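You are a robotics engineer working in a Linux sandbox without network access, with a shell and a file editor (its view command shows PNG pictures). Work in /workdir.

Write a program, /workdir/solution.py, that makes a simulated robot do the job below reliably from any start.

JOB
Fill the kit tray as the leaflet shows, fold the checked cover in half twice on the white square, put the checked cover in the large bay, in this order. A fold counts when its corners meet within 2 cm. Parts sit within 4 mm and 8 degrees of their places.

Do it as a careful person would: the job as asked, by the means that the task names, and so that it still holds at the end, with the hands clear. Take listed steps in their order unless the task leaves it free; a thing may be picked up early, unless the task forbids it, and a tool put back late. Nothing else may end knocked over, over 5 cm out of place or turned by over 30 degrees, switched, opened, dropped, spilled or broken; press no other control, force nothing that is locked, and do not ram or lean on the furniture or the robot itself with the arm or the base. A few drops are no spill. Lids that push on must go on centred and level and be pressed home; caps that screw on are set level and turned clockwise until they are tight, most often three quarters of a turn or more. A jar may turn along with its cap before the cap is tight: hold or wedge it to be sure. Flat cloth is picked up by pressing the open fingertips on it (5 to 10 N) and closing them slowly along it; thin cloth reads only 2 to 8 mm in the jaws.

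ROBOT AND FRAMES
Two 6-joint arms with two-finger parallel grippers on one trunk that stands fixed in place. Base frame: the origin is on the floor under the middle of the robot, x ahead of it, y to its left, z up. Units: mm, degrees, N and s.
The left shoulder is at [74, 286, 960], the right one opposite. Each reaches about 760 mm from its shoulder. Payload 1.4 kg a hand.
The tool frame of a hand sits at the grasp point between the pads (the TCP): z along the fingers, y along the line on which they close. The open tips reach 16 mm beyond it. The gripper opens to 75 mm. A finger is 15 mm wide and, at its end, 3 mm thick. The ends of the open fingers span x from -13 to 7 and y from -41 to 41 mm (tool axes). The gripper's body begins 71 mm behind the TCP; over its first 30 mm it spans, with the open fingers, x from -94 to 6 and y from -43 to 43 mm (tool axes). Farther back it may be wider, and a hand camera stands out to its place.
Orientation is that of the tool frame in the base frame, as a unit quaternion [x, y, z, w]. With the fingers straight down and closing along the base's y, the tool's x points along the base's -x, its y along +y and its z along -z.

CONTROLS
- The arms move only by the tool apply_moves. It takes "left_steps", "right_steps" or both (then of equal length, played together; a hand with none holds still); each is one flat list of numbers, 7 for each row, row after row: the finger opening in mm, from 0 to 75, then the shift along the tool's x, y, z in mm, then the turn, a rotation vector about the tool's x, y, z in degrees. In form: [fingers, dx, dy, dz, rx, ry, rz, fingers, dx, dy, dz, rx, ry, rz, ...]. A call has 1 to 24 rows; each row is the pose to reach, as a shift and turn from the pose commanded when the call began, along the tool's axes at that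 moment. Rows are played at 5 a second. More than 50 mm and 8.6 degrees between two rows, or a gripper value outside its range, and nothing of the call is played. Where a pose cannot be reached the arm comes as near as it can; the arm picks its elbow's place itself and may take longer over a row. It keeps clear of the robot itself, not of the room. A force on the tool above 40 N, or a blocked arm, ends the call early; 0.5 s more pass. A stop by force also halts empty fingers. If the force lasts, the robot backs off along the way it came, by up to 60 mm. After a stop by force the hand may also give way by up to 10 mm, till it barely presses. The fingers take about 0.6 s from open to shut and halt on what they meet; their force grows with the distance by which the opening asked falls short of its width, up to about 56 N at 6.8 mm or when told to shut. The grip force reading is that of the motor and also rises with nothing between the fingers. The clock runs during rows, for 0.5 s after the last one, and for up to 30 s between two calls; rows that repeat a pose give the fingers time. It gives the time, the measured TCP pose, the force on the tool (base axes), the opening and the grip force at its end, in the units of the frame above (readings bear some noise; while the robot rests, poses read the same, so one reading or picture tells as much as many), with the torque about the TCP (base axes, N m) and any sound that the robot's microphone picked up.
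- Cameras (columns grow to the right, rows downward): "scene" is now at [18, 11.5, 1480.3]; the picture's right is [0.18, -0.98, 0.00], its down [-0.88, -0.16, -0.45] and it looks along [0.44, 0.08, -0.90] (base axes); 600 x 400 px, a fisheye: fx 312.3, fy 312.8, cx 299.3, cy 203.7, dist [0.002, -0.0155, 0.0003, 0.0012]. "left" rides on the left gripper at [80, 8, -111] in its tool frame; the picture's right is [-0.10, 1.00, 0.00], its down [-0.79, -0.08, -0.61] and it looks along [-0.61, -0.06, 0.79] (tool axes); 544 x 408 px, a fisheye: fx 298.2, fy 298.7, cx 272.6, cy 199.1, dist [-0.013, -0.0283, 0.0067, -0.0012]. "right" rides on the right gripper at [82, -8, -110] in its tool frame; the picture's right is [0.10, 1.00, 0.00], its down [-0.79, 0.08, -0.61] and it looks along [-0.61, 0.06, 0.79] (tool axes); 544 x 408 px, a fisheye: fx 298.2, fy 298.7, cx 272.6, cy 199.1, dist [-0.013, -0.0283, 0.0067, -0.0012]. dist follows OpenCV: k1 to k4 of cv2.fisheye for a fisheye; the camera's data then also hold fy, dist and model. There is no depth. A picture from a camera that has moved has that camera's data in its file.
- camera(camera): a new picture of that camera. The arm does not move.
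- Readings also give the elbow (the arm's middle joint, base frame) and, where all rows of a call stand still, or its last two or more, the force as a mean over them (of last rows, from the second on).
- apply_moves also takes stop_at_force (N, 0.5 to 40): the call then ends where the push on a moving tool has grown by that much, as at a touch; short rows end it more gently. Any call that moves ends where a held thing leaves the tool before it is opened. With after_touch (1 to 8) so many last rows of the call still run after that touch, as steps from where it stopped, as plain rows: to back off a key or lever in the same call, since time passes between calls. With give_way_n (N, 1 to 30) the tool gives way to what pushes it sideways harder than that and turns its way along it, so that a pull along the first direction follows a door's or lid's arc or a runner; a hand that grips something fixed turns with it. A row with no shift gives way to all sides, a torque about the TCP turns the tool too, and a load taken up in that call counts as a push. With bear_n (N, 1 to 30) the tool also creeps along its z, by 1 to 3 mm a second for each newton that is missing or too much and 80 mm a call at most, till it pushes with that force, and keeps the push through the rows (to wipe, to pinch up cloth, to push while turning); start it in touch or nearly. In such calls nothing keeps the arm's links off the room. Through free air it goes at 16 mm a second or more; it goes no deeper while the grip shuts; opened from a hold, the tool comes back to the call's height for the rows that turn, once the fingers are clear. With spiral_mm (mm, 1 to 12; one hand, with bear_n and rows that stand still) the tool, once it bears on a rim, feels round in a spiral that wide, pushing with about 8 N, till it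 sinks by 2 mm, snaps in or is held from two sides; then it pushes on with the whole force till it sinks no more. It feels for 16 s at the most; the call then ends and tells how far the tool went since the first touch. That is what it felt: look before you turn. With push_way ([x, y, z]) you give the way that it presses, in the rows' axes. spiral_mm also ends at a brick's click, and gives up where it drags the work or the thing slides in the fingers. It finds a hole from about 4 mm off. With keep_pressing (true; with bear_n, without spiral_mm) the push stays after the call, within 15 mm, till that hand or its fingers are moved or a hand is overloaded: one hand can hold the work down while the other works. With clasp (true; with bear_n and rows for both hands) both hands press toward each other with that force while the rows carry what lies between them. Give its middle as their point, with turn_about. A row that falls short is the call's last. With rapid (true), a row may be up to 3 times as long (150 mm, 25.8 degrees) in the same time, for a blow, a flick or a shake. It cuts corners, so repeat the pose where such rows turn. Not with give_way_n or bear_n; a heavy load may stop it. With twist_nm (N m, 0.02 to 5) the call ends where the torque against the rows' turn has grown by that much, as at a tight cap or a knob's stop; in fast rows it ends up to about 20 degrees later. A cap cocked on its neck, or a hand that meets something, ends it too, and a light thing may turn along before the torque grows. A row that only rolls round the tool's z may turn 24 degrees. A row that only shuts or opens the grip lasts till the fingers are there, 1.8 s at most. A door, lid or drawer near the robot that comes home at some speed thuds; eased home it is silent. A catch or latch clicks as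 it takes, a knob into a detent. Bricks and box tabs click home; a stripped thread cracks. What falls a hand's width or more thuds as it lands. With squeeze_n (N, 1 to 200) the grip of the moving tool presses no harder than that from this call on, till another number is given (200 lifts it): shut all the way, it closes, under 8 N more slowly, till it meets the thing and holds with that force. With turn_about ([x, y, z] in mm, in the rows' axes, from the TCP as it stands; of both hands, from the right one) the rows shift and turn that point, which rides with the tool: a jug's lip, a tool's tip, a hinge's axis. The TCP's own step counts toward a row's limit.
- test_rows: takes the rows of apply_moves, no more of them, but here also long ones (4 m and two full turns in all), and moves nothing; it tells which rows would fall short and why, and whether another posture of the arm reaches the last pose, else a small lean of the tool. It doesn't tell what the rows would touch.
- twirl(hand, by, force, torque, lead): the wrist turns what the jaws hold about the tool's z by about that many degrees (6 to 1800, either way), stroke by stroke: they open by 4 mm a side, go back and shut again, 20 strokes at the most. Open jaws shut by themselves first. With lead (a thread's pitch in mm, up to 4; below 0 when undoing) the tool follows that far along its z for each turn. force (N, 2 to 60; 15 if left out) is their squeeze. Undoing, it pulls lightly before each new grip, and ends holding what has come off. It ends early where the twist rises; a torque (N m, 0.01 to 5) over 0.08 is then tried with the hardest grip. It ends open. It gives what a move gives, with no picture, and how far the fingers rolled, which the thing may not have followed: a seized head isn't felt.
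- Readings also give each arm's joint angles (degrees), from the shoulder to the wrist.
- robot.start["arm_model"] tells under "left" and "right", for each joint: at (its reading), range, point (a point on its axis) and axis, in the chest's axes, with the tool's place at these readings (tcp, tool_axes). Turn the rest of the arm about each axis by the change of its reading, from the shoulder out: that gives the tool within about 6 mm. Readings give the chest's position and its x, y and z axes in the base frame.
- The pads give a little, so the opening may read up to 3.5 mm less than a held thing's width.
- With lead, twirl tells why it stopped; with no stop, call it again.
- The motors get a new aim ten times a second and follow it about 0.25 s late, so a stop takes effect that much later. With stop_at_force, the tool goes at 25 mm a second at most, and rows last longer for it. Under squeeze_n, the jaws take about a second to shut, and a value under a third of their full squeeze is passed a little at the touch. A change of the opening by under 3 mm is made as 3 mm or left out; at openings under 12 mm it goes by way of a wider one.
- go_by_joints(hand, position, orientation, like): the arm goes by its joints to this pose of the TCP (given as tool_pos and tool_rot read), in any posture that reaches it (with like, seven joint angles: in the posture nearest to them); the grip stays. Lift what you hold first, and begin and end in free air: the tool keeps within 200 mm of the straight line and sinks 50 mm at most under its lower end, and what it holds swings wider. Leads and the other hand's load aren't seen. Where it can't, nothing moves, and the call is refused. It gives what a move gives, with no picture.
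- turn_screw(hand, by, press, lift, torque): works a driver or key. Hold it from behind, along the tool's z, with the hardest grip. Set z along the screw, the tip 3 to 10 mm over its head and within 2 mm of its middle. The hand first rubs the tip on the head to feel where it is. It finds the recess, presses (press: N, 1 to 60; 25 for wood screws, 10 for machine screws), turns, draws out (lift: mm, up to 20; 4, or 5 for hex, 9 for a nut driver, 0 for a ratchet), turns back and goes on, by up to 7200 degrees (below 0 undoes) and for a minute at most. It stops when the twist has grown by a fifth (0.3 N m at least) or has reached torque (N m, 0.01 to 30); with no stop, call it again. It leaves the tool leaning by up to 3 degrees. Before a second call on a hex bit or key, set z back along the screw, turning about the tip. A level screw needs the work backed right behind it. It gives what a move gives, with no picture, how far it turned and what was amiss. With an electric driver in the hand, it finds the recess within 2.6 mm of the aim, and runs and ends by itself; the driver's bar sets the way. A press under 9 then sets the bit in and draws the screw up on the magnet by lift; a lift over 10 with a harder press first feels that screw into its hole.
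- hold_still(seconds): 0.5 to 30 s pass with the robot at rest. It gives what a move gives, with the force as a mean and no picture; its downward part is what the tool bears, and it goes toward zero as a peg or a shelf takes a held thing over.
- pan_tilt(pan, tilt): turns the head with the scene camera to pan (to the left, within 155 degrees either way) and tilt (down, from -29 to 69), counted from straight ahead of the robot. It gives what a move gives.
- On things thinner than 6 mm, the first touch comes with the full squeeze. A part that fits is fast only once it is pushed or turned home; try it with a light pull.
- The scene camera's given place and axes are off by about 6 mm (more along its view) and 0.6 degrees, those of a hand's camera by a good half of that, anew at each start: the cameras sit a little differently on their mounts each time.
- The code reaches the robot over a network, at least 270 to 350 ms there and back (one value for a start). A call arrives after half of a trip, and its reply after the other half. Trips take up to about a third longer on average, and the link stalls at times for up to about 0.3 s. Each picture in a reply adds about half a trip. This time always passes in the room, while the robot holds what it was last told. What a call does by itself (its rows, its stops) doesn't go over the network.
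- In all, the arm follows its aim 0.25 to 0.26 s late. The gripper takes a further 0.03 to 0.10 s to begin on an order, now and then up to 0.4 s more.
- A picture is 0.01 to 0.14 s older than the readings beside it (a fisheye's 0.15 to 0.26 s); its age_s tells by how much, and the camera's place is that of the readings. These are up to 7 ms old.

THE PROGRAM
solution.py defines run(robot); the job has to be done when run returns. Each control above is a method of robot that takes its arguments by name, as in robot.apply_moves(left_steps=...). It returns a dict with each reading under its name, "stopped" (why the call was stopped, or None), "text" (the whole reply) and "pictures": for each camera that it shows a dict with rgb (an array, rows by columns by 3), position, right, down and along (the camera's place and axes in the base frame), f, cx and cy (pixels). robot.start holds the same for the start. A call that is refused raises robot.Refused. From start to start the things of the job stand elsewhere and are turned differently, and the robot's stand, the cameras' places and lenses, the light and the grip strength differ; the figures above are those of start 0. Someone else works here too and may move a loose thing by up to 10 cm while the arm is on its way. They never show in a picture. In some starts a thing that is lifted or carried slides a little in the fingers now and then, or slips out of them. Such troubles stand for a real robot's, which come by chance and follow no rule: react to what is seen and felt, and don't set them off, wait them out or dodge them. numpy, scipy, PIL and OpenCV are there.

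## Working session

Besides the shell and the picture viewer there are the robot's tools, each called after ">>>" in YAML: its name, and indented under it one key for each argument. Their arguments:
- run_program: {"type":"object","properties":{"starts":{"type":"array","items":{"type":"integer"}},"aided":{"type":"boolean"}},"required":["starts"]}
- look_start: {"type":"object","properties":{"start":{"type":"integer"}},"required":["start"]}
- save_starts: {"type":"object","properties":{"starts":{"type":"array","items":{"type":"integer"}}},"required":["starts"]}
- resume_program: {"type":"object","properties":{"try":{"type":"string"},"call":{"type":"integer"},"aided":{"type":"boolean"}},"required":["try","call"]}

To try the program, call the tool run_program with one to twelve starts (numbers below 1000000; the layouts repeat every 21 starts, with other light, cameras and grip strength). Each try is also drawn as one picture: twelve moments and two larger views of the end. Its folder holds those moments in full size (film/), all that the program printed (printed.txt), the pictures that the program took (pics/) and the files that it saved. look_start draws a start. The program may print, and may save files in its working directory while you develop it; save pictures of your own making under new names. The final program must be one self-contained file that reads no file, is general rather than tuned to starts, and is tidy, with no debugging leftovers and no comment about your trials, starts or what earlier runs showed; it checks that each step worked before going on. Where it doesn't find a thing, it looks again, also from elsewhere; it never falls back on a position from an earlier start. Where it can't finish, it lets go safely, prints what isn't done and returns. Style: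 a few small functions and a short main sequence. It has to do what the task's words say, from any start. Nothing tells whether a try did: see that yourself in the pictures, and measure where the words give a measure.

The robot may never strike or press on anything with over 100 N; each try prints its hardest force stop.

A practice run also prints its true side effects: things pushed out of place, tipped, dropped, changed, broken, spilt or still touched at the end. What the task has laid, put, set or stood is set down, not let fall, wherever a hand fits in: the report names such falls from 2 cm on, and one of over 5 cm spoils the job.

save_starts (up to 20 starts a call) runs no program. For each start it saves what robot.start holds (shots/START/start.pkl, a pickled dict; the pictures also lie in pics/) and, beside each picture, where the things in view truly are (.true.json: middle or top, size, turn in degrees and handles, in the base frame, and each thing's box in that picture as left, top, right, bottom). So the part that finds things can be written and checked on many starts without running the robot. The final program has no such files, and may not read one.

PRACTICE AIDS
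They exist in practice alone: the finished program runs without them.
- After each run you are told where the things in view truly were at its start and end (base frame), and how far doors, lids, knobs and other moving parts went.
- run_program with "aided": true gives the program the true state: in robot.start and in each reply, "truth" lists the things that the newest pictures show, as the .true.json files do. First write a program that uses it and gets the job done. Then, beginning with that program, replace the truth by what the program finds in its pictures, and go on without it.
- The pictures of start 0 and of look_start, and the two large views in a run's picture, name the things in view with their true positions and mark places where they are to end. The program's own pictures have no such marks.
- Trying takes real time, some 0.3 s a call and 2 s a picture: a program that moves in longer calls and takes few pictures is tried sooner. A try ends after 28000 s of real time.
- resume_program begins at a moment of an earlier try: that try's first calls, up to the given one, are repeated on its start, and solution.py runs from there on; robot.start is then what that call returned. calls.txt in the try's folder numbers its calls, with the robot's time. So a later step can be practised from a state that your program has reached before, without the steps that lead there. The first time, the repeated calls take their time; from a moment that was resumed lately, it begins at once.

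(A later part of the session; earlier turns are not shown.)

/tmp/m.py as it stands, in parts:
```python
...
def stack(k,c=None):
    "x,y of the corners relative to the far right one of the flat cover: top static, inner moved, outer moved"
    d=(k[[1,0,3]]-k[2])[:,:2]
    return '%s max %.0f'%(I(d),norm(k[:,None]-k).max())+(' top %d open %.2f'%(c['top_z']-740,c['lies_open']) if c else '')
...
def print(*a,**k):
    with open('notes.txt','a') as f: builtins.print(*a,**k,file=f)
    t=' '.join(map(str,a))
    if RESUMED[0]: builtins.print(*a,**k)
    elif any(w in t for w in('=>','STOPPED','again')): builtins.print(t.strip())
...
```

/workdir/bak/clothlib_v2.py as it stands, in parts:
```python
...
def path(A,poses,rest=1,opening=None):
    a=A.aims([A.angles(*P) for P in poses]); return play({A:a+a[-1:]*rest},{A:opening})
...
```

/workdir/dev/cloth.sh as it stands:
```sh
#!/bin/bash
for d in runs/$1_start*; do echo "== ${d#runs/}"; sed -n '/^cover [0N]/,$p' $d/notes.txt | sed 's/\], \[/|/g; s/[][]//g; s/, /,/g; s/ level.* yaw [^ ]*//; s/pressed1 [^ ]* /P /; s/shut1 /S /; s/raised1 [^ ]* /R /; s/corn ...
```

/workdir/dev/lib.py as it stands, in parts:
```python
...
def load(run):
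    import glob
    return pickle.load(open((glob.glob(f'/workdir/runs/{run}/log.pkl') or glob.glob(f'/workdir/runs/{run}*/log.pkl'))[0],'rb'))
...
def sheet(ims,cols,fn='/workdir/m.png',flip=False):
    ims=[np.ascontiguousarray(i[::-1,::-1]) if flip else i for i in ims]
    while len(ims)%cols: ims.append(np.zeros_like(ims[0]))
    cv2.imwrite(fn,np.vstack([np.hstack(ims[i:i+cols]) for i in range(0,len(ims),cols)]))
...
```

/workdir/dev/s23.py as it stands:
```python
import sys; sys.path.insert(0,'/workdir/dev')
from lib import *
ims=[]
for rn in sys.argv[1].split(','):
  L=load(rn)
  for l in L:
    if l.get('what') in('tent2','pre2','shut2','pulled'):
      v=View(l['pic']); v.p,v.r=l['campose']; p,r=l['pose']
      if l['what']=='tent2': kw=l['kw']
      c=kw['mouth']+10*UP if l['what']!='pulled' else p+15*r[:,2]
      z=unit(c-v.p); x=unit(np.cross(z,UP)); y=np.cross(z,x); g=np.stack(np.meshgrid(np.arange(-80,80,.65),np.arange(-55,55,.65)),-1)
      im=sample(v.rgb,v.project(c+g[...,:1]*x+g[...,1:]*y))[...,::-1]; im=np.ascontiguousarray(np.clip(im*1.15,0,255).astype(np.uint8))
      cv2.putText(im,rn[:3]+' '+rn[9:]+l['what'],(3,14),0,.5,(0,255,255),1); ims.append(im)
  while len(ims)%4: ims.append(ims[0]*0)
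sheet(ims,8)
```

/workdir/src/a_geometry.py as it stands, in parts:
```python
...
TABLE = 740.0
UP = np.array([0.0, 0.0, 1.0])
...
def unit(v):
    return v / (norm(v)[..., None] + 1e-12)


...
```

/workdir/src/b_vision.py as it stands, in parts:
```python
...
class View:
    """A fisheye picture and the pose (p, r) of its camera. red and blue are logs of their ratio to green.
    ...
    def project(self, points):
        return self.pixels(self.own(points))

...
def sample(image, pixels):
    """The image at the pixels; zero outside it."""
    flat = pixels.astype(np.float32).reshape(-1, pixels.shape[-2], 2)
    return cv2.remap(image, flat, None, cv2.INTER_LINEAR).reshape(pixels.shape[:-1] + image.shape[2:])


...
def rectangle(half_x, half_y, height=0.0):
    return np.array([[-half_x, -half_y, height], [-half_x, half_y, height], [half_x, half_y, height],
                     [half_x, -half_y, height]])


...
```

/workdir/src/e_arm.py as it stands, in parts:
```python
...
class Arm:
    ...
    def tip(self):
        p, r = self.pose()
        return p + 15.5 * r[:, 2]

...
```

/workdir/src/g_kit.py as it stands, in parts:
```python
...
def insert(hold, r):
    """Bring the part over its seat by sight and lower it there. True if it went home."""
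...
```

```bash
cd /workdir; dev/cloth.sh 163 | uniq | cut -c1-330
```

```text
== 163_start0
cover 0 306,312 0.92 19,1 cost 0.4 r-6.0 l4.5 l0.0 l-6.5 l-1.0 r4.5 up1 16.9,45.0 4,4 S 2.1,2.1 off 2,-1 R off 1,-1 
cover 1 150,306 0.91 -76,21 3,5|-2,5  strip@117shut2 1.9 bare 0.08 -0.01 span 8 over k-tip 122,144,-14|52,-20,4|64,4,-13 
cover None 176,238 0.65 -58,45 
cover None 176,239 0.65 -58,45 
cover None 176,238 0.65 -58,45 
STOPPED the cover does not lie folded twice
== 163_start11
cover 0 308,312 0.92 -10,48 cost 2.4 r-6.5 l8.5 l1.0 l-4.0 l0.5 r-6.0 up1 17.6,44.8 4,0 S 2.4,2.4 off 2,0 R off -1,-2 
cover 1 151,311 0.89 -45,15 -3,6|-1,4  strip@122shut2 2.0 bare 0.00 0.09 span 8 over k-tip 51,-18,9|55,-18,-5|68,-14,-11 
cover 2 157,160 0.85 -37,31 -2,3|-16,-4|-12,-2 max 17 top 39 
pinch off -0.9 w 2.4 -1,3|-12,-2|-9,-1 max 13 low3 -3,3|-13,-3|-10,-2 max 14 bare 0.03 -0.03 w 2.4 along 72,36 peek3 -2,2|-8,0|-8,-1 max 9 bare 0.00 -0.03 k2-tip 38,-29,16 held3 0,4|-8,2|-8,1 max 10 shut3 4.0 hang3 3,1|-8,0|-6,-2 max 12 ## 199 stow>sweep>trace>follow>play  "d as far as the arm can: row 12 (row 12: the arm would 
laid3 1,0|-9,1|-7,0 max 10 
=> -7,1|-10,22|-8,19 max 32 top 51
== 163_start12
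cover 0 307,312 0.92 -11,20 cost 2.4 r-5.0 l4.5 l2.0 l-8.0 l-2.0 r4.5 up1 16.8,45.1 3,2 S 2.0,2.0 off 3,-2 R off 2,-4 
cover 1 151,307 0.90 -21,26 4,4|-4,3  strip@119shut2 1.7 bare 0.33 -0.07 Looking again: the end of the cover is not in the hand.
cover 1 151,305 0.89 -25,28 4,3|-4,3  strip@149shut2 2.7 bare 0.00 0.02 span 8 over k-tip 57,-16,7|60,-18,-3|63,-10,-13 
cover 2 157,161 0.87 -23,28 -5,0|1,-4|0,-8 max 10 top 30 
pinch off -0.5 w 3.6 -4,0|5,-2|3,-6 max 10 low3 -5,-1|2,-3|0,-7 max 8 bare 0.00 -0.08 w 3.4 along 78,32 peek3 -4,0|0,-3|-2,-7 max 8 bare 0.00 -0.12 k2-tip 43,-14,8 held3 -3,1|0,0|-3,-5 max 8 shut3 4.1 hang3 1,0|-4,1|-5,-4 max 7 laid3 0,0|-1,2|-5,-3 max 8 
=> 0,0|-1,1|-4,-3 max 6 top 35
== 163_start13
cover 0 306,314 0.91 14,55 cost 0.9 r-6.5 l6.0 l-2.5 l-7.5 l-1.5 r-6.0 up1 16.3,44.8 3,0 S 2.5,2.6 off 0,7 R off 4,3 
cover 1 146,325 0.89 -29,12 -1,28|28,25  strip@258shut2 1.8 bare 0.00 0.00 Looking again: the end of the cover is not in the hand.
cover 1 147,322 0.89 -33,14 -8,27|27,26  strip@286shut2 2.9 bare 0.00 -0.00 span 8 over k-tip 62,4,23|62,-16,-8|41,-24,-15 
cover 2 153,155 0.89 -27,21 23,22|22,-2|23,10 max 32 top 42 
pinch off 1.4 w 6.8 20,25|25,2|22,14 max 32 low3 20,26|19,-1|19,13 max 33 bare 0.00 -0.01 w 4.4 along 76,19 peek3 22,25|17,-1|18,12 max 33 ## 340 step>take_stack>trace>follow>play stopped in row 13 (right hand): the force on the tool passed its limit at 40 N (the readin 
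bare 0.00 -0.04 k2-tip 11,-23,13 held3 22,20|19,-2|18,9 max 35 shut3 3.7 hang3 29,12|11,9|16,12 max 33 laid3 25,4|16,-1|19,5 max 32 
=> 31,16|18,-2|18,8 max 35 top 42
== 163_start18
cover 0 308,317 0.91 23,9 cost inf 
cover 0 306,317 0.91 7,13 cost 1.7 r-9.0 l5.0 l1.0 l-9.0 l0.5 r3.0 up1 16.8,45.0 3,4 S 2.4,2.1 off 5,2 R off 3,2 
cover 1 153,311 0.91 -11,21 1,6|-4,5  strip@156shut2 2.1 bare 0.00 0.00 span 8 over k-tip 43,-10,13|51,-16,-3|63,-5,-11 
cover 2 156,160 0.87 -15,28 -4,4|-16,-9|-9,-10 max 18 top 32 
pinch off 3.7 w 7.5 -5,3|-10,-9|-4,-9 max 14 low3 -4,3|-9,-8|-3,-9 max 12 bare 0.00 -0.02 w 7.5 along 74,29 peek3 -4,3|-6,-6|-4,-8 max 11 bare 0.00 -0.04 k2-tip 35,-16,10 held3 -2,3|-4,-2|-2,-6 max 11 shut3 4.2 hang3 2,0|-7,-2|-5,-4 max 11 laid3 -1,0|-7,0|-5,-5 max 12 
=> 2,3|-8,2|-6,-4 max 12 top 42
== 163_start20
cover 0 305,312 0.91 38,3 cost 1.0 r-7.0 l6.0 l1.5 l-12.0 l-1.0 r4.0 up1 19.0,44.8 5,1 S 2.7,2.3 off 0,-3 R off -2,-3 
cover 1 148,311 0.88 -21,-8 4,6|-1,5  strip@121shut2 1.9 bare 0.58 -0.40 Looking again: the end of the cover is not in the hand.
cover 1 151,306 0.87 -23,-4 6,5|-1,5  strip@148shut2 3.8 bare 0.00 0.04 span 8 over k-tip 51,-17,8|45,-17,8|70,-4,-14 
cover 2 152,155 0.86 -20,19 -3,0|-8,-9|-14,-14 max 20 top 28 
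pinch off 1.4 w 2.7 -3,0|6,-8|-3,-12 max 12 low3 -3,1|7,-7|-3,-12 max 13 bare 0.03 0.05 w 2.7 along 73,35 peek3 -2,0|7,-9|-5,-12 max 13 bare 0.00 0.07 k2-tip 34,-23,16 held3 0,3|18,-1|-2,-10 max 22 shut3 3.8 hang3 2,1|7,8|-8,-7 max 22 laid3 2,1|14,2|-6,-6 max 22 
=> 2,2|13,-3|-7,-8 max 21 top 34
== 163_start3
cover 0 304,311 0.91 16,46 cost inf 
cover 0 303,312 0.91 -16,16 cost 1.6 r-7.5 l4.0 l2.0 l-9.0 l0.5 r6.0 up1 16.2,44.7 4,1 S 2.1,2.4 off 0,-2 R off -1,-3 
cover 1 151,306 0.89 -21,-15 -2,6|-4,5  strip@165shut2 2.1 bare 0.00 0.07 span 8 over k-tip 49,-17,12|55,-17,-2|62,-19,-13 
cover 2 153,154 0.88 -10,22 -4,4|-6,1|-5,1 max 7 top 35 
pinch off 4.3 w 2.9 -5,4|-6,1|-4,2 max 7 low3 -5,4|-6,1|-4,1 max 7 bare 0.00 0.04 w 2.9 along 67,33 peek3 -3,4|-3,4|-3,3 max 6 bare 0.00 0.04 k2-tip 40,-26,16 held3 -1,4|-4,4|-3,3 max 6 shut3 3.9 hang3 3,2|-3,3|-1,2 max 8 laid3 0,2|-5,4|-2,2 max 8 
=> 0,3|-9,8|-5,6 max 13 top 43
== 163_start4
cover 0 301,309 0.91 24,15 cost inf 
cover 0 302,309 0.91 -64,-31 cost 3.0 r-5.0 l4.0 l0.0 l6.0 l-0.5 r5.5 up1 16.8,44.8 5,4 S 2.5,2.2 off 9,-1 R off 5,-2 
cover 1 147,300 0.87 -98,24 6,3|-5,2  strip@130shut2 2.0 bare 0.50 -0.20 Looking again: the end of the cover is not in the hand.
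cover 1 147,299 0.87 -103,30 5,4|-5,2  strip@159shut2 1.7 bare 0.31 -0.07 Looking again: the end of the cover is not in the hand.
cover 1 147,298 0.87 -107,31 4,3|-6,1  strip@187shut2 2.2 bare 0.00 0.06 span 8 over k-tip 53,-9,6|53,-21,10|62,-18,-15 
cover 2 150,157 0.86 -94,11 -8,-6|1,11|-2,-6 max 20 top 27 
pinch off 1.6 w 2.5 -7,-6|7,8|-2,-5 max 20 low3 -7,-6|6,9|-4,-6 max 20 bare 0.10 0.01 w 2.5 along 70,35 peek3 -7,-6|7,10|-8,-6 max 22 bare 0.00 -0.00 k2-tip 42,-17,9 held3 -6,-5|9,13|-7,-5 max 27 shut3 3.9 hang3 -5,-5|2,19|-9,-4 max 26 laid3 -6,-4|6,19|-9,-1 max 26 
=> -5,-6|12,16|-8,-2 max 28 top 28
== 163_start6
cover 0 306,313 0.91 -20,6 cost 0.9 r-7.0 l5.5 l0.0 l8.5 l1.0 r6.0 up1 16.7,45.0 5,2 S 2.2,2.5 off 3,-1 R off 3,-1 
cover 1 148,307 0.88 -82,18 2,5|-3,5  strip@119shut2 1.9 bare 0.00 0.03 span 8 over k-tip 130,141,-13|48,-17,-8|62,-7,-12 
cover None 171,235 0.64 -75,45 
cover None 171,235 0.65 -75,45 
cover None 171,235 0.64 -75,45 
cover None 171,236 0.64 -75,46 
STOPPED the cover does not lie folded twice
== 163_start7
cover 0 306,311 0.92 32,13 cost 1.9 r-6.5 l3.5 l-0.5 l6.5 l-0.5 r3.5 up1 16.5,45.5 3,1 S 2.0,2.0 off -1,-1 R off -2,-2 
cover 1 150,308 0.90 -19,24 0,6|-3,6  strip@241shut2 2.2 bare 0.00 0.03 span 8 over k-tip 52,-19,8|59,-17,1|62,-20,-14 
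cover 2 155,156 0.89 -11,23 -4,4|-5,0|-1,1 max 6 top 35 
pinch off 6.5 w 7.7 -5,3|-1,1|2,2 max 7 low3 -5,3|-1,1|2,2 max 7 bare 0.00 0.03 w 7.7 along 67,33 peek3 -4,3|1,3|3,3 max 7 bare 0.00 -0.01 k2-tip 51,-26,12 held3 -3,3|2,7|4,6 max 8 shut3 4.2 hang3 1,0|2,6|5,5 max 7 laid3 0,1|3,6|6,3 max 7 
=> -1,3|-2,8|1,6 max 9 top 48
== 163_start8
cover 0 306,311 0.92 28,-3 cost 2.3 r-5.5 l6.0 l-1.0 l-8.0 l-3.0 l1.5 r4.0 up1 17.0,44.5 2,1 S 2.2,1.9 off -3,-3 R off -4,-4 
cover 1 148,306 0.88 -19,20 4,3|-5,2  strip@186shut2 2.9 bare 0.00 -0.01 span 8 over k-tip 54,-18,7|59,-23,3|67,-8,-15 
cover 2 154,156 0.87 -14,21 -5,-2|-7,-10|-4,-16 max 16 top 34 
pinch off 5.9 w 2.9 -5,-1|-4,-7|0,-13 max 13 low3 -4,-2|-3,-7|1,-14 max 14 bare 0.00 0.01 w 2.9 along 67,25 peek3 -5,-1|-3,-6|-1,-13 max 13 bare 0.00 0.01 k2-tip 51,-14,6 held3 -5,-1|-6,4|-4,-8 max 12 shut3 3.8 hang3 -2,-3|-7,4|-10,-4 max 12 laid3 -4,-1|-7,8|-8,-3 max 14 
=> -3,-1|-6,4|-8,-8 max 13 top 48
== 163_start9
cover 0 305,314 0.91 -9,26 cost 0.6 r-7.5 l6.5 l-2.0 l-8.5 l-2.0 r0.5 up1 17.3,45.0 4,2 S 2.0,2.0 off 1,1 R off 0,-2 
cover 1 148,306 0.90 -68,20 3,3|-5,3  strip@115shut2 2.2 bare 0.00 0.01 span 8 over k-tip 56,-18,10|57,-21,9|68,-6,-11 
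cover 2 153,156 0.87 -55,20 -7,-2|-1,-8|-5,-15 max 16 top 27 
pinch off 9.9 w 4.0 -7,-4|3,-10|0,-14 max 14 low3 -5,-2|1,-10|-1,-14 max 14 bare 0.00 -0.01 w 3.4 along 64,25 peek3 -6,-2|-3,-11|-4,-14 max 15 bare 0.00 -0.02 k2-tip 48,-12,7 held3 -4,-1|-3,-7|-4,-10 max 13 shut3 4.0 hang3 -1,-3|-8,-2|-8,-5 max 13 laid3 -3,-1|-6,-1|-7,-5 max 12 
=> -3,1|-4,-3|-7,-8 max 11 top 34
```

```bash
cd /workdir; python3 dev/s23.py 163_start0,163_start6,163_start4,163_start20,163_start12,163_start13,163_start8,163_start3; cp m.png m1.png; ls runs | tail -30 | tr '\n' ' '; python3 -c "
from PIL import Image; print(Image.open('m.png').size)"
```

```text
161_start52 161_start53 161_start59 161_start60 161_start61 161_start62 162_start42 162_start43 162_start44 162_start47 162_start50 162_start51 162_start52 162_start53 162_start59 162_start60 162_start61 162_start62 163_start0 163_start11 163_start12 163_start13 163_start18 163_start20 163_start3 163_start4 163_start6 163_start7 163_start8 163_start9 (1976, 1190)
```

View /workdir/m1.png

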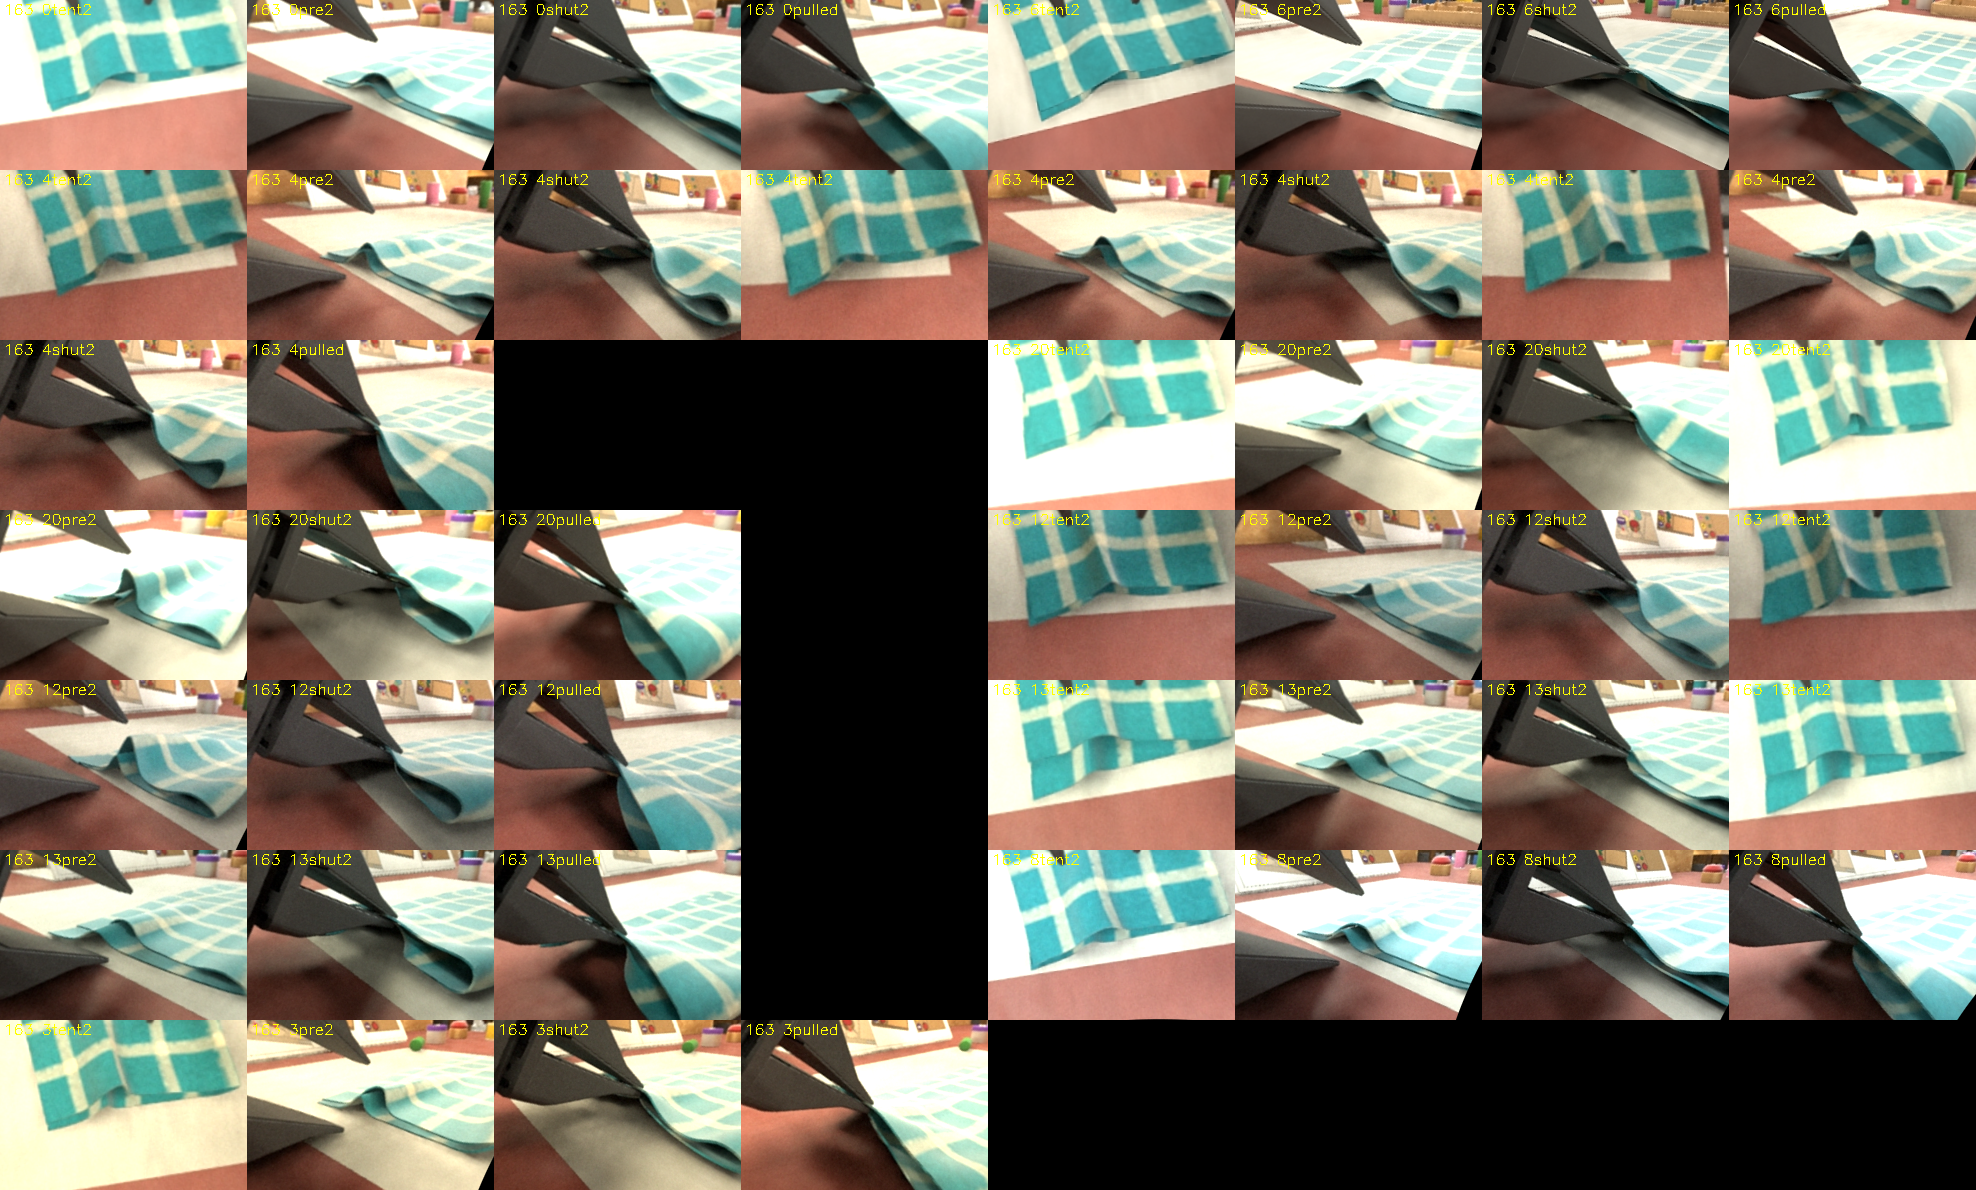

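```bash
cd /workdir; sed -n 3,8p bak/clothlib_0725.py; sed -n 3,8p bak/clothlib_0540.py; diff bak/src_0725/h_cloth.py src/h_cloth.py | head -120; for d in runs/162_start*; do echo "${d#runs/} $(head -1 $d/notes.txt | cut -c1-100) $(grep -o 'cover 1.*' $d/notes.txt | sed 's/\], \[/|/g; s/[][]//g; s/, /,/g' | cut -c1-170)"; done
```

```text
    stop=''; watch=0
    inset1=19; open1=45.; mid1=18.; up1=4; force1=10.
    force2=22.; thick2=1.9; inset2=58; span=3; open2=66.; amount2=34.; bear2=2.5; short=12; land=14; arc=[(0, 0, 0, 50), (0.06, 2, 0, 37), (0.2, 21, 2, 6), (0.45, 25, 5, -50), (0.8, 27, 10, -50), (.95, 7, 6, -50), (1, 0, 0, -50)]
    inside=26; at=20; drop=3.5; force3=7; shove=2; lift=60; behind=16; pull=8; low=40; gap3=64.; twist=12; first=27
    reach3=44; depth3=26; slide3=10; rise3=19; tilt3=28; yaw=-22; far3=26; left3=-41; inward=[-41,53,0.]
    up3=[(0, 24, 52), (16, 55, 30), (50, 95, 12), (85, 140, 5), (95, 190, 0), (80, 245, 0)]
    stop=''; watch=0
    inset1=19; open1=45.; mid1=18.; up1=4; force1=10.
    force2=22.; thick2=2.1; inset2=62; slide=0; span=10; short=12; land=14; arc=[(0, 0, 0, 50), (0.06, 2, 0, 37), (0.2, 21, 2, 6), (0.45, 25, 5, -50), (0.8, 27, 10, -50), (.95, 7, 6, -50), (1, 0, 0, -50)]
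    inside=26; at=20; drop=3.5; force3=7; shove=2; lift=60; behind=16; pull=8; low=40; gap3=64.; twist=12
    reach3=44; depth3=26; slide3=10; rise3=19; tilt3=28; yaw=-12; far3=42; left3=-48; inward=[-41,53,0.]
    up3=[(0, 24, 52), (16, 55, 30), (50, 95, 12), (85, 140, 5), (95, 190, 0), (80, 245, 0)]
190,192c190,196
< def centred(arm, cover, p, r):
<     """The pose, shifted along the jaws to where the hovering hand's camera shows that spot of the cover."""
<     return p + cover.offset(arm.look(), p + 15.5 * r[:, 2]) @ r[:, 1] * r[:, 1], r
---
> def to_stripe(arm, spot, within=17):
>     """The shift along the jaws from spot to the cover's nearest pale stripe, as the hand's camera shows it."""
>     view, jaws, offsets = arm.look(), unit(arm.pose()[1][:, 1] * [1, 1, 0]), np.arange(-within - 3, within + 3.1, 0.5)
>     pixels = view.project(spot + np.outer(offsets, jaws) + np.outer(range(-12, 13), np.cross(jaws, UP))[:, None])
>     pale = np.convolve(np.median(sample(view.red, pixels), 0), np.hanning(13), 'valid')
>     NOTE('stripe', arm, off=offsets[6 + pale.argmax()])
>     return offsets[6 + pale.argmax()] * jaws
196,197c200,210
<     """Press the open fingertips on the flat cover, push up a low ridge between them and ease off."""
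<     aims = press({arm: (p, r)}, P.force1)
---
>     """Press the open fingertips on both sides of the middle stripe, push up a low ridge between them and ease off.
> 
>     Gives the pose at which the ridge runs between the fingertips."""
>     p = p + to_stripe(arm, p + 15.5 * r[:, 2])
>     for count in range(3):
>         aims = press({arm: (p, r)}, P.force1)
>         off = to_stripe(arm, at(arm.tip()))
>         if norm(off) < 2.7 or count == 2:
>             break
>         trace(arm, [(p + height * UP, r) for height in (3, 8, 14)])
>         p = p + off
200a214
>     p = p + (arm.pose()[0] - p) * [1, 1, 0]
201a216,227
>     return p, r
> 
> 
> def straddle(arm, p, r):
>     """Bring the open fingertips down on both sides of a ridge. Gives the pose at which it runs between them."""
>     arm.move(p + 14 * UP, r, 15)
>     arm.settle(p + P.up1 * UP, r, 1.5, 3)
>     off = to_stripe(arm, at(arm.tip(), 10), 10)
>     if 2.7 < norm(off) < 9.8:
>         p = p + off
>         arm.settle(p + P.up1 * UP, r, 1.5, 2)
>     return p, r
208,210c234,236
<     hover(cover, grip, P.open1)
<     grip = {arm: centred(arm, cover, *pose) for arm, pose in grip.items()}
<     NOTE('offset', None, d=[grip[arm][0] - plan[arm][0][0] for arm in plan])
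---
>     p, r = grip[right]
>     hover(cover, {right: (p, r)}, P.open1)
>     grip[right] = p + to_stripe(right, p + 15.5 * r[:, 2]), r
215,216c241,242
<     raise_ridge(left, *centred(left, cover, p, r))
<     trace(left, [(left.pose()[0] + height * UP, r) for height in (4, 12, 30, 55)])
---
>     p, r = raise_ridge(left, p, r)
>     trace(left, [(p + height * UP, r) for height in (8, 16, 34, 59)])
218,222c244,245
<         arm.travel(leaning(arm, p + 55 * UP, r), opening=P.open1)
<     raise_ridge(left, *grip[left])
<     p, r = grip[right]
<     right.move(p + 14 * UP, r, 15)
<     right.settle(p + P.up1 * UP, r, 1.5, 3)
---
>         arm.travel(leaning(arm, p + 55 * UP, r), opening=P.open1, rest=3)
>     grip = {left: raise_ridge(left, *grip[left]), right: straddle(right, *grip[right])}
367,368c390,392
<         arm.settle(*pose(-20, P.behind, 9), 1.5, 2)
<         trace(arm, [pose(ahead, P.behind, 7) for ahead in np.arange(-16, 24, 4)], rest=2)
---
>         arm.move(*pose(-26, P.behind, 14), 7)
>         arm.settle(*pose(-22, P.behind, 8), 1.5, 2)
>         trace(arm, [pose(-22, P.behind, 3)] + [pose(ahead, P.behind, P.z3) for ahead in np.arange(-20, P.in3 + 1, 4)], rest=2)
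370c394
<         carry({helper: (p - P.pull * out + P.low * UP, r), arm: pose(22, 42, 10, 0)}, 4, rest=0)
---
>         carry({helper: (p - P.pull * out + P.low * UP, r), arm: pose(P.in3 + 2, 42, P.z4, 0)}, 4, rest=0)
162_start42 {'open2': 66.0, 'amount2': 34.0} cover 1 162,316 0.89 -68,27 -37,17|-8,18  strip@115shut2 1.9 bare 0.00 0.03 span 3 corner err 13,-6|-1,1 over k-tip 38,4,8|68,-2,-18|61,-4,-18 
162_start43 {'open2': 56.0, 'amount2': 28.0, 'inset2': 56} cover 1 149,305 0.91 -74,17 -4,4|-4,4  strip@113shut2 2.9 bare 0.00 -0.01 span 3 corner err 8,1|2,1 over k-tip 44,-18,10|51,-22,4|51,-23,-12 
162_start44 {'open2': 66.0, 'amount2': 34.0} cover 1 148,307 0.89 -19,-5 0,5|-3,4  strip@115shut2 2.2 bare 0.00 0.02 span 3 corner err 2,4|-3,3 over k-tip 53,-17,5|57,-22,-3|59,-23,-12 
162_start47 {'open2': 56.0, 'amount2': 28.0, 'inset2': 56} cover 1 152,310 0.88 -69,23 5,6|-2,5  strip@116shut2 2.0 bare 0.00 0.00 span 3 corner err 9,3|5,1 over k-tip 50,-12,2|48,-18,3|51,-16,-12 
162_start50 {'open2': 66.0, 'amount2': 34.0} cover 1 145,305 0.88 -16,23 4,4|-4,3  strip@118shut2 2.6 bare 0.00 0.04 span 3 corner err 2,4|-3,5 over k-tip 52,-18,9|54,-19,7|62,-19,-11 
162_start51 {'open2': 56.0, 'amount2': 28.0, 'inset2': 56} cover 1 164,321 0.88 -72,26 -26,21|-3,21  strip@117shut2 2.9 bare 0.00 0.06 span 3 corner err 8,-17|2,1 over k-tip 29,-14,16|58,-9,-7|57,-9,-16 
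162_start52 {'open2': 66.0, 'amount2': 34.0} cover 1 148,308 0.88 -24,25 6,4|-3,3  strip@113shut2 2.9 bare 0.00 0.06 span 3 corner err 4,4|-1,3 over k-tip 54,-12,7|59,-19,1|61,-16,-12 
162_start53 {'open2': 56.0, 'amount2': 28.0, 'inset2': 56} cover 1 158,313 0.89 -37,20 2,-11|-35,-14  strip@116shut2 1.9 bare 0.00 0.07 span 3 corner err 39,14|4,-4 over k-tip 50,0,-3|53,-15,0|56,-8,-12 
162_start59 {'open2': 56.0, 'amount2': 28.0, 'inset2': 56} cover 1 149,307 0.90 -29,22 6,2|-5,2  strip@114shut2 2.3 bare 0.00 0.05 span 3 corner err 4,3|-1,2 over k-tip 64,-19,6|60,-23,4|61,-10,-12 
162_start60 {'open2': 66.0, 'amount2': 34.0} cover 1 147,306 0.88 0,24 6,5|-4,4  strip@129shut2 1.5 bare 0.00 0.03 Looking again: the end of the cover is not in the hand.
cover 1 148,303 0.88 -6,26 4,4|-4,3  strip@156shut2 2.3 bare 0.00 0.04 span 3 corner err 3,6|-2,3 over k-tip 101,174,-12|41,1,-9|67,-8,-12 
162_start61 {'open2': 56.0, 'amount2': 28.0, 'inset2': 56} cover 1 152,305 0.90 -22,14 1,5|-5,5  strip@115shut2 2.1 bare 0.00 0.04 span 3 corner err 7,0|1,3 over k-tip 54,-16,10|56,-15,4|56,-20,-13 
162_start62 {'open2': 66.0, 'amount2': 34.0} cover 1 148,306 0.91 -22,22 4,2|-4,2  strip@113shut2 2.4 bare 0.00 0.01 span 3 corner err 4,3|-2,1 over k-tip 57,-13,3|58,-20,3|60,-17,-13 
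```

```bash
cd /workdir; for b in 156 157 158 159 160; do for d in runs/${b}_start*; do [ -f $d/notes.txt ] && echo "${d#runs/} $(head -1 $d/notes.txt | cut -c1-70) $(grep -o 'cover 1.*' $d/notes.txt | sed 's/\], \[/|/g; s/[][]//g; s/, /,/g; s/strip@[0-9]*//; s/span.*over k-tip//' | cut -c8-130)"; done; done 2>/dev/null | cut -c1-220
```

```text
156_start24   151,320 0.80 9,77 -70,33|6,29  ## 147 raise_tent>hover>travel>follow>play  ' far as the arm can: row 5 (row 5: joint 6 at 
156_start25   152,301 0.89 -108,22 5,2|-5,2  shut2 2.3 bare 0.00 0.01  60,-15,1|54,-15,-6|52,-19,-10 
156_start26  
156_start27   162,320 0.88 -79,18 -31,23|3,21  shut2 2.2 bare 0.03 -0.04  34,-22,19|62,-12,-9|71,-15,-12 
156_start28  
156_start31   145,308 0.88 -35,13 2,8|2,7  shut2 3.1 bare 0.00 0.01  62,-20,6|61,-24,-1|61,-26,-13 
156_start33   148,306 0.89 -19,20 6,8|0,6  shut2 2.6 bare 0.00 -0.00  58,-22,4|53,-17,-5|56,-22,-12 
156_start34   158,319 0.88 -24,16 -32,23|-1,20  shut2 2.6 bare 0.00 0.06  28,-17,13|63,-13,-10|66,-25,-13 
156_start35   161,324 0.86 -17,17 -27,29|4,28  shut2 2.4 bare 0.00 0.11  37,-24,13|67,-13,-10|66,-28,-14 
156_start36   146,311 0.89 -25,21 4,12|8,11  shut2 3.0 bare 0.00 0.00  64,-20,-13|62,-16,-13|51,-26,-14 
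156_start37   161,327 0.87 -27,20 -31,31|12,30  shut2 1.7 bare 0.00 0.06  33,-15,12|33,114,6|53,-14,-13 
156_start39   164,313 0.90 -26,25 -29,17|-7,18  shut2 2.6 bare 0.00 0.07  48,-1,6|71,-7,-11|67,-24,-13 
157_start24   149,307 0.89 -28,17 2,4|-4,3  shut2 2.0 bare 0.08 0.08  133,158,-13|16,56,-8|52,-13,-12 
157_start26   152,304 0.90 -69,22 4,4|-5,3  shut2 1.7 bare 0.58 -0.19 Looking again: the end of the cover is not in the hand.
 153,303 0.90 -71,24 3,4|-4,3  shut2 2.8 bare 0.00 -0.01  68,-1,-8|56,-17,2|57,-6,-14 
157_start27   150,304 0.91 -71,23 4,3|-2,3  shut2 3.0 bare 0.00 -0.03  58,8,28|66,-16,-2|50,-19,-11 
157_start28   148,309 0.90 -18,-9 5,3|-4,3  shut2 1.8 bare 0.00 0.07  60,-10,-8|60,-13,-9|52,-28,-13 
157_start31   148,306 0.89 -26,25 4,3|-3,3  shut2 1.9 bare 0.08 -0.00  75,4,-12|60,-17,-4|54,-11,-11 
157_start33   148,306 0.90 -2,22 6,4|-3,3  shut2 2.7 bare 0.00 -0.00  72,-3,-12|66,-6,-12|57,-22,-11 
157_start34   147,304 0.89 -20,22 5,3|-5,3  shut2 2.9 bare 0.00 0.04  62,9,21|63,-21,-3|58,-17,-14 
157_start35   152,302 0.89 -12,21 6,3|-6,2  shut2 2.4 bare 0.00 0.11  69,-5,-12|61,-16,-12|56,-17,-14 
157_start36   148,307 0.89 -26,-8 5,2|-4,2  shut2 3.2 bare 0.00 -0.00  63,-3,18|60,-20,-1|52,-20,-11 
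157_start37   149,308 0.90 -26,23 5,2|-5,2  shut2 2.9 bare 0.00 0.04  60,-1,25|63,-18,1|53,-21,-11 
158_start24   148,307 0.90 -23,21 5,3|-4,3  shut2 2.7 bare 0.00 0.07  60,-17,-1|62,-18,-3|71,-10,-12 
158_start25   150,305 0.89 -104,24 7,3|-5,1  shut2 2.3 bare 0.00 0.01  61,-15,-1|61,-18,-5|70,-9,-12 
158_start26   151,308 0.90 -77,16 0,4|-3,4  shut2 2.5 bare 0.00 -0.01  55,10,27|64,-24,6|67,-18,-13 
158_start27   151,304 0.91 -74,24 3,3|-6,2  shut2 1.6 Looking again: the end of the cover is not in the hand.
 152,301 0.90 -78,25 3,4|-6,1  shut2 1.8 Looking again: the end of the cover is not in the hand.
 152,300 0.90 -82,26 0,3|-6,1  shut2 2.4 bare 0.00 -0.02  57,-7,-5|58,-11,-7|60,-8,-12 
158_start28   150,307 0.89 -15,-9 5,2|-4,1  shut2 2.5 bare 0.00 0.07  60,-14,-5|59,-18,-6|65,-16,-13 
158_start31   148,307 0.89 -27,24 5,3|-3,3  shut2 2.9 bare 0.00 0.01  60,-20,6|60,-20,-5|71,-14,-13 
158_start33   147,306 0.91 -4,24 5,3|-3,2  shut2 2.6 bare 0.00 -0.01  59,-16,-6|58,-24,-7|70,-18,-11 
158_start34   166,327 0.85 -20,34 -61,34|-5,35  shut2 0.0 Looking again: the end of the cover is not in the hand.
 168,301 0.88 -22,24 -46,4|-8,32  shut2 1.6 Looking again: the end of the cover is not in the hand.
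 168,302 0.88 -27,25 -39,-6|-10,30  shut2 2.9 bare 0.00 0.04  34,-4,11|35,24,-13|72,-15,-16 
158_start35   148,309 0.89 -12,21 5,3|-4,3  shut2 1.6 Looking again: the end of the cover is not in the hand.
 148,305 0.89 -15,25 5,2|-4,2  shut2 2.0 Looking again: the end of the cover is not in the hand.
 149,303 0.89 -20,25 0,2|-4,2  shut2 3.2 bare 0.00 0.10  69,-17,0|68,-16,-3|68,-10,-12 
158_start36   149,308 0.89 -25,-6 7,4|-4,5  shut2 2.7 bare 0.00 -0.00  63,-17,8|59,-19,-1|68,-18,-13 
158_start37   149,308 0.90 -26,23 5,2|-5,2  shut2 2.5 bare 0.00 0.04  62,-19,7|63,-20,3|71,-16,-10 
158_start39   147,306 0.89 -29,24 3,5|-3,4  shut2 3.0 bare 0.00 0.06  60,-17,11|62,-15,2|68,-14,-12 
159_start33  
160_start24  
```

```bash
cd /workdir; cat > dev/s24.py <<'EOF'
import sys; sys.path.insert(0,'/workdir/dev')
from lib import *
ims=[]
for rn in sys.argv[1].split(','):
  L=load(rn); n=0
  for i,l in enumerate(L):
    if l.get('what')=='tent2': kw=l['kw']; t=l
    if l.get('what')=='pre2':
      n+=1
      if n>1: continue
      w=[x for x in L[i:] if x.get('what')=='shut2'][0]['width']
      p,r=l['pose']; way=unit(r[:,2]*[1,1,0]); way=unit(np.cross(r[:,1],[0,0,1])); 
      way=unit(r[:,1]*[1,1,0]); way=way*np.sign(-way[1]); out=np.cross(UP,way)
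      m=kw['mouth']; tip=p+15.5*r[:,2]-np.sign(r[2,1])*r[:,1]*20
      for src in (l,):
        v=View(src['pic']); v.p,v.r=src['campose']
        g=np.stack(np.meshgrid(np.arange(-45,45,.3),np.arange(28,-10,-.3)),-1)
        im=sample(v.rgb,v.project(m-g[...,:1]*out+g[...,1:]*UP))[...,::-1]; im=np.ascontiguousarray(np.clip(im*1.1,0,255).astype(np.uint8))
        a=-(tip-m)@out; 
        P_=lambda x,z:(int((x+45)/.3),int((28-z)/.3))
        cv2.rectangle(im,P_(a-7.5,0),P_(a+7.5,3),(0,0,255),1)
        cv2.putText(im,rn[:3]+' '+rn[9:]+' w%.1f z%.1f'%(w,tip[2]-TABLE),(3,14),0,.5,(255,0,0),1); ims.append(im)
sheet(ims,6)
EOF
python3 dev/s24.py $(ls -d runs/163_start* runs/162_start* runs/158_start* | sed 's/runs.//' | tr '\n' ',' | sed 's/,$//')
```

```text
(no output)
```

View /workdir/m.png

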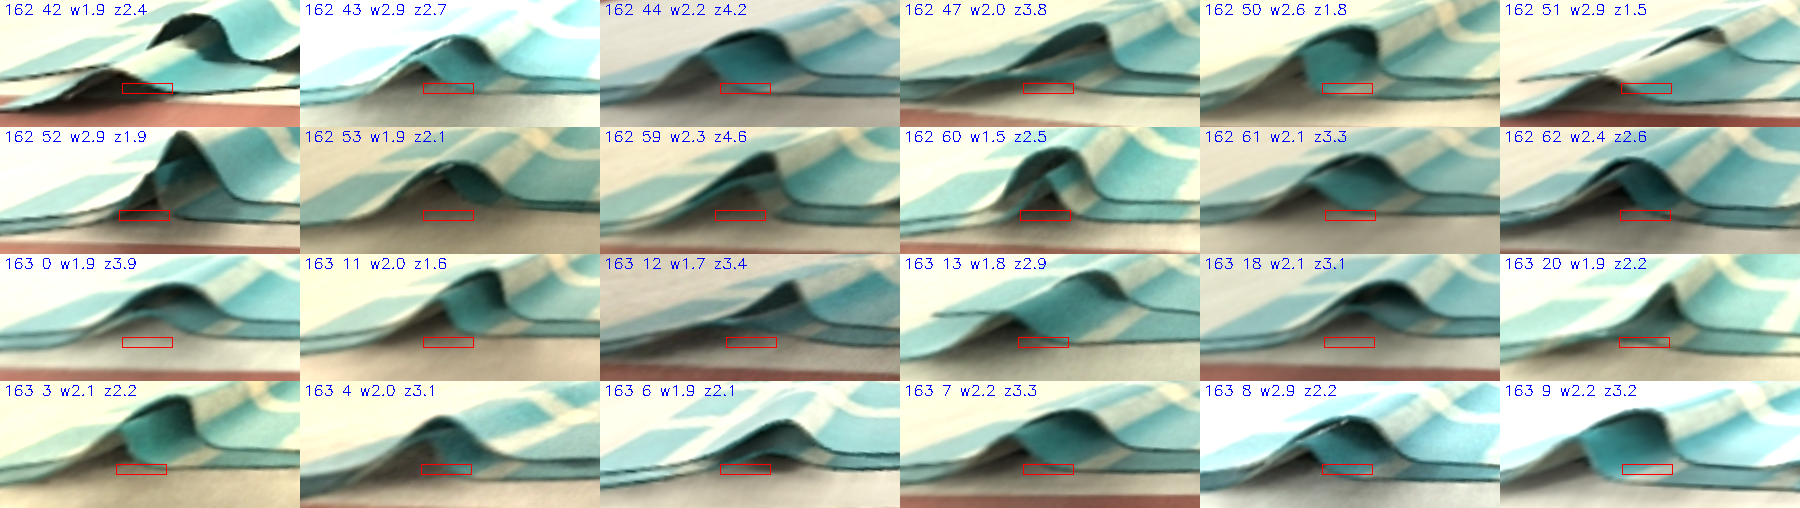

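```bash
cd /workdir; cat > dev/s25.py <<'EOF'
import sys; sys.path.insert(0,'/workdir/dev')
from lib import *
for rn in sys.argv[1].split(','):
  try: L=load(rn)
  except Exception: continue
  s=''
  for i,l in enumerate(L):
    if l.get('what') in('tent2','shut2','pulled','over'):
      c=[t for t in l.get('truth') or [] if t['name']=='checked cover']
      s+=' %s %.1f'%(l['what'],l['width'])
      if c and l['what']=='tent2': k=np.array(c[0]['own_corners']); s+=' k0-k3 %s'%np.round(k[0]-k[3]).astype(int)[:2]
      if c and l['what']=='pulled': k=np.array(c[0]['own_corners']); s+=' k0-k3 %s'%np.round(k[0]-k[3]).astype(int)
  print(rn,s)
EOF
python3 dev/s25.py $(ls -d runs/163_start* runs/162_start* runs/158_start* runs/157_start* | sed 's/runs.//' | tr '\n' ',' | sed 's/,$//'); grep -n "gather(arm, p, r, -out\|upright(arm, mouth" bak/src_0540/h_cloth.py
```

```text
157_start24  tent2 40.5 k0-k3 [1 3] shut2 2.0 pulled 2.0 k0-k3 [ 26 -12  -2] over 2.0
157_start26  tent2 41.2 k0-k3 [2 4] shut2 1.7 tent2 41.4 k0-k3 [2 4] shut2 2.8 pulled 2.8 k0-k3 [  3   0 -25] over 2.8
157_start27  tent2 42.4 k0-k3 [3 4] shut2 3.0 pulled 3.0 k0-k3 [-6  3 -5] over 3.2
157_start28  tent2 41.1 k0-k3 [6 4] shut2 1.8 pulled 1.8 k0-k3 [  4   2 -11] over 1.9
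157_start31  tent2 40.8 k0-k3 [4 4] shut2 1.9 pulled 1.9 k0-k3 [  6   0 -28] over 1.9
157_start33  tent2 42.6 k0-k3 [5 4] shut2 2.7 pulled 2.7 k0-k3 [ 9  2 -4] over 2.9
157_start34  tent2 42.4 k0-k3 [5 5] shut2 2.9 pulled 2.9 k0-k3 [ -2   3 -10] over 3.0
157_start35  tent2 42.4 k0-k3 [5 3] shut2 2.4 pulled 2.4 k0-k3 [ 7 -1 -6] over 2.4
157_start36  tent2 40.8 k0-k3 [7 3] shut2 3.2 pulled 3.2 k0-k3 [ -1   6 -11] over 3.5
157_start37  tent2 40.5 k0-k3 [4 3] shut2 2.9 pulled 2.9 k0-k3 [-2  3 -2] over 3.2
158_start24  tent2 40.9 k0-k3 [4 3] shut2 2.7 pulled 2.7 k0-k3 [-2  2 -3] over 2.7
158_start25  tent2 43.3 k0-k3 [9 2] shut2 2.3 pulled 2.3 k0-k3 [-2  0 -2] over 2.3
158_start26  tent2 40.9 k0-k3 [0 4] shut2 2.5 pulled 2.5 k0-k3 [-11   3 -12] over 2.5
158_start27  tent2 40.8 k0-k3 [4 4] shut2 1.6 tent2 40.8 k0-k3 [1 4] shut2 1.8 tent2 42.2 k0-k3 [1 3] shut2 2.4 pulled 2.4 k0-k3 [-3  0  0] over 2.4
158_start28  tent2 40.8 k0-k3 [4 3] shut2 2.5 pulled 2.5 k0-k3 [-1  1 -1] over 2.5
158_start31  tent2 40.8 k0-k3 [4 4] shut2 2.9 pulled 2.9 k0-k3 [-1  2  0] over 2.9
158_start33  tent2 41.8 k0-k3 [5 3] shut2 2.6 pulled 2.6 k0-k3 [-1  0 -2] over 2.7
158_start34  tent2 42.1 k0-k3 [-47  33] shut2 0.0 tent2 42.6 k0-k3 [-39   8] shut2 1.6 tent2 42.4 k0-k3 [-35   0] shut2 2.9 pulled 2.9 k0-k3 [-41 -16  20] over 2.9
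158_start35  tent2 40.4 k0-k3 [4 4] shut2 1.6 tent2 41.2 k0-k3 [7 3] shut2 2.0 tent2 40.8 k0-k3 [0 3] shut2 3.2 pulled 3.2 k0-k3 [-2  5 -7] over 3.2
158_start36  tent2 42.4 k0-k3 [7 3] shut2 2.7 pulled 2.7 k0-k3 [ 2  3 -2] over 2.4
158_start37  tent2 41.0 k0-k3 [5 2] shut2 2.5 pulled 2.5 k0-k3 [-1  1  0] over 2.5
158_start39  tent2 42.2 k0-k3 [3 5] shut2 3.0 pulled 3.0 k0-k3 [-2  2  2] over 3.0
162_start42  tent2 32.6 k0-k3 [-28  14] shut2 1.9 pulled 1.9 k0-k3 [-28  -4  23] over 1.9
162_start43  tent2 27.3 k0-k3 [-1  3] shut2 2.9 pulled 2.9 k0-k3 [-9 -1  2] over 2.9
162_start44  tent2 33.3 k0-k3 [1 5] shut2 2.2 pulled 2.2 k0-k3 [-6  0  1] over 2.2
162_start47  tent2 27.5 k0-k3 [8 8] shut2 2.0 pulled 2.0 k0-k3 [-1  0 -2] over 2.0
162_start50  tent2 32.6 k0-k3 [2 5] shut2 2.6 pulled 2.6 k0-k3 [-4  1  0] over 2.6
162_start51  tent2 27.3 k0-k3 [-20  19] shut2 2.9 pulled 2.9 k0-k3 [-20   2  30] over 2.9
162_start52  tent2 32.4 k0-k3 [6 4] shut2 2.9 pulled 2.9 k0-k3 [-8  0 -5] over 2.9
162_start53  tent2 27.4 k0-k3 [  3 -12] shut2 1.9 pulled 1.9 k0-k3 [ -3 -10  -9] over 1.9
162_start59  tent2 26.7 k0-k3 [7 4] shut2 2.3 pulled 2.3 k0-k3 [ 5  1 -3] over 2.3
162_start60  tent2 32.3 k0-k3 [7 5] shut2 1.5 tent2 32.7 k0-k3 [7 4] shut2 2.3 pulled 2.3 k0-k3 [ 10  11 -21] over 2.3
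162_start61  tent2 26.9 k0-k3 [2 5] shut2 2.1 pulled 2.1 k0-k3 [-2  2  1] over 2.1
162_start62  tent2 30.6 k0-k3 [0 5] shut2 2.4 pulled 2.4 k0-k3 [-2  0 -3] over 2.4
163_start0  tent2 27.9 k0-k3 [-2  5] shut2 1.9 pulled 1.9 k0-k3 [ 13  -6 -30] over 1.8
163_start11  tent2 29.2 k0-k3 [0 6] shut2 2.0 pulled 2.0 k0-k3 [-6  3  4] over 2.0
163_start12  tent2 28.7 k0-k3 [3 5] shut2 1.7 tent2 28.7 k0-k3 [14  3] shut2 2.7 pulled 2.7 k0-k3 [-4  1  1] over 2.7
163_start13  tent2 27.5 k0-k3 [ 0 26] shut2 1.8 tent2 28.0 k0-k3 [ 1 25] shut2 2.9 pulled 2.9 k0-k3 [-17  17 -12] over 3.0
163_start18  tent2 28.8 k0-k3 [-3  5] shut2 2.1 pulled 2.1 k0-k3 [ -5   1 -10] over 2.1
163_start20  tent2 28.5 k0-k3 [8 8] shut2 1.9 tent2 28.9 k0-k3 [6 6] shut2 3.8 pulled 3.8 k0-k3 [  4   8 -13] over 3.8
163_start3  tent2 28.6 k0-k3 [0 4] shut2 2.1 pulled 2.1 k0-k3 [-6  2  4] over 2.1
163_start4  tent2 28.6 k0-k3 [1 6] shut2 2.0 tent2 28.3 k0-k3 [3 5] shut2 1.7 tent2 27.7 k0-k3 [9 5] shut2 2.2 pulled 2.2 k0-k3 [ -3  -2 -13] over 2.2
163_start6  tent2 28.8 k0-k3 [1 6] shut2 1.9 pulled 1.9 k0-k3 [ 25 -11 -23] over 1.9
163_start7  tent2 27.5 k0-k3 [0 6] shut2 2.2 pulled 2.2 k0-k3 [-7  2  4] over 2.2
163_start8  tent2 29.1 k0-k3 [2 3] shut2 2.9 pulled 2.9 k0-k3 [-7 -1 -1] over 2.9
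163_start9  tent2 27.5 k0-k3 [2 4] shut2 2.2 pulled 2.2 k0-k3 [-2  0 -2] over 2.2
273:    p, r = upright(arm, mouth + DEPTH * way + 2 * UP, way)
275:    aside = gather(arm, p, r, -out, 66.0, 24.0, P.force2)
```

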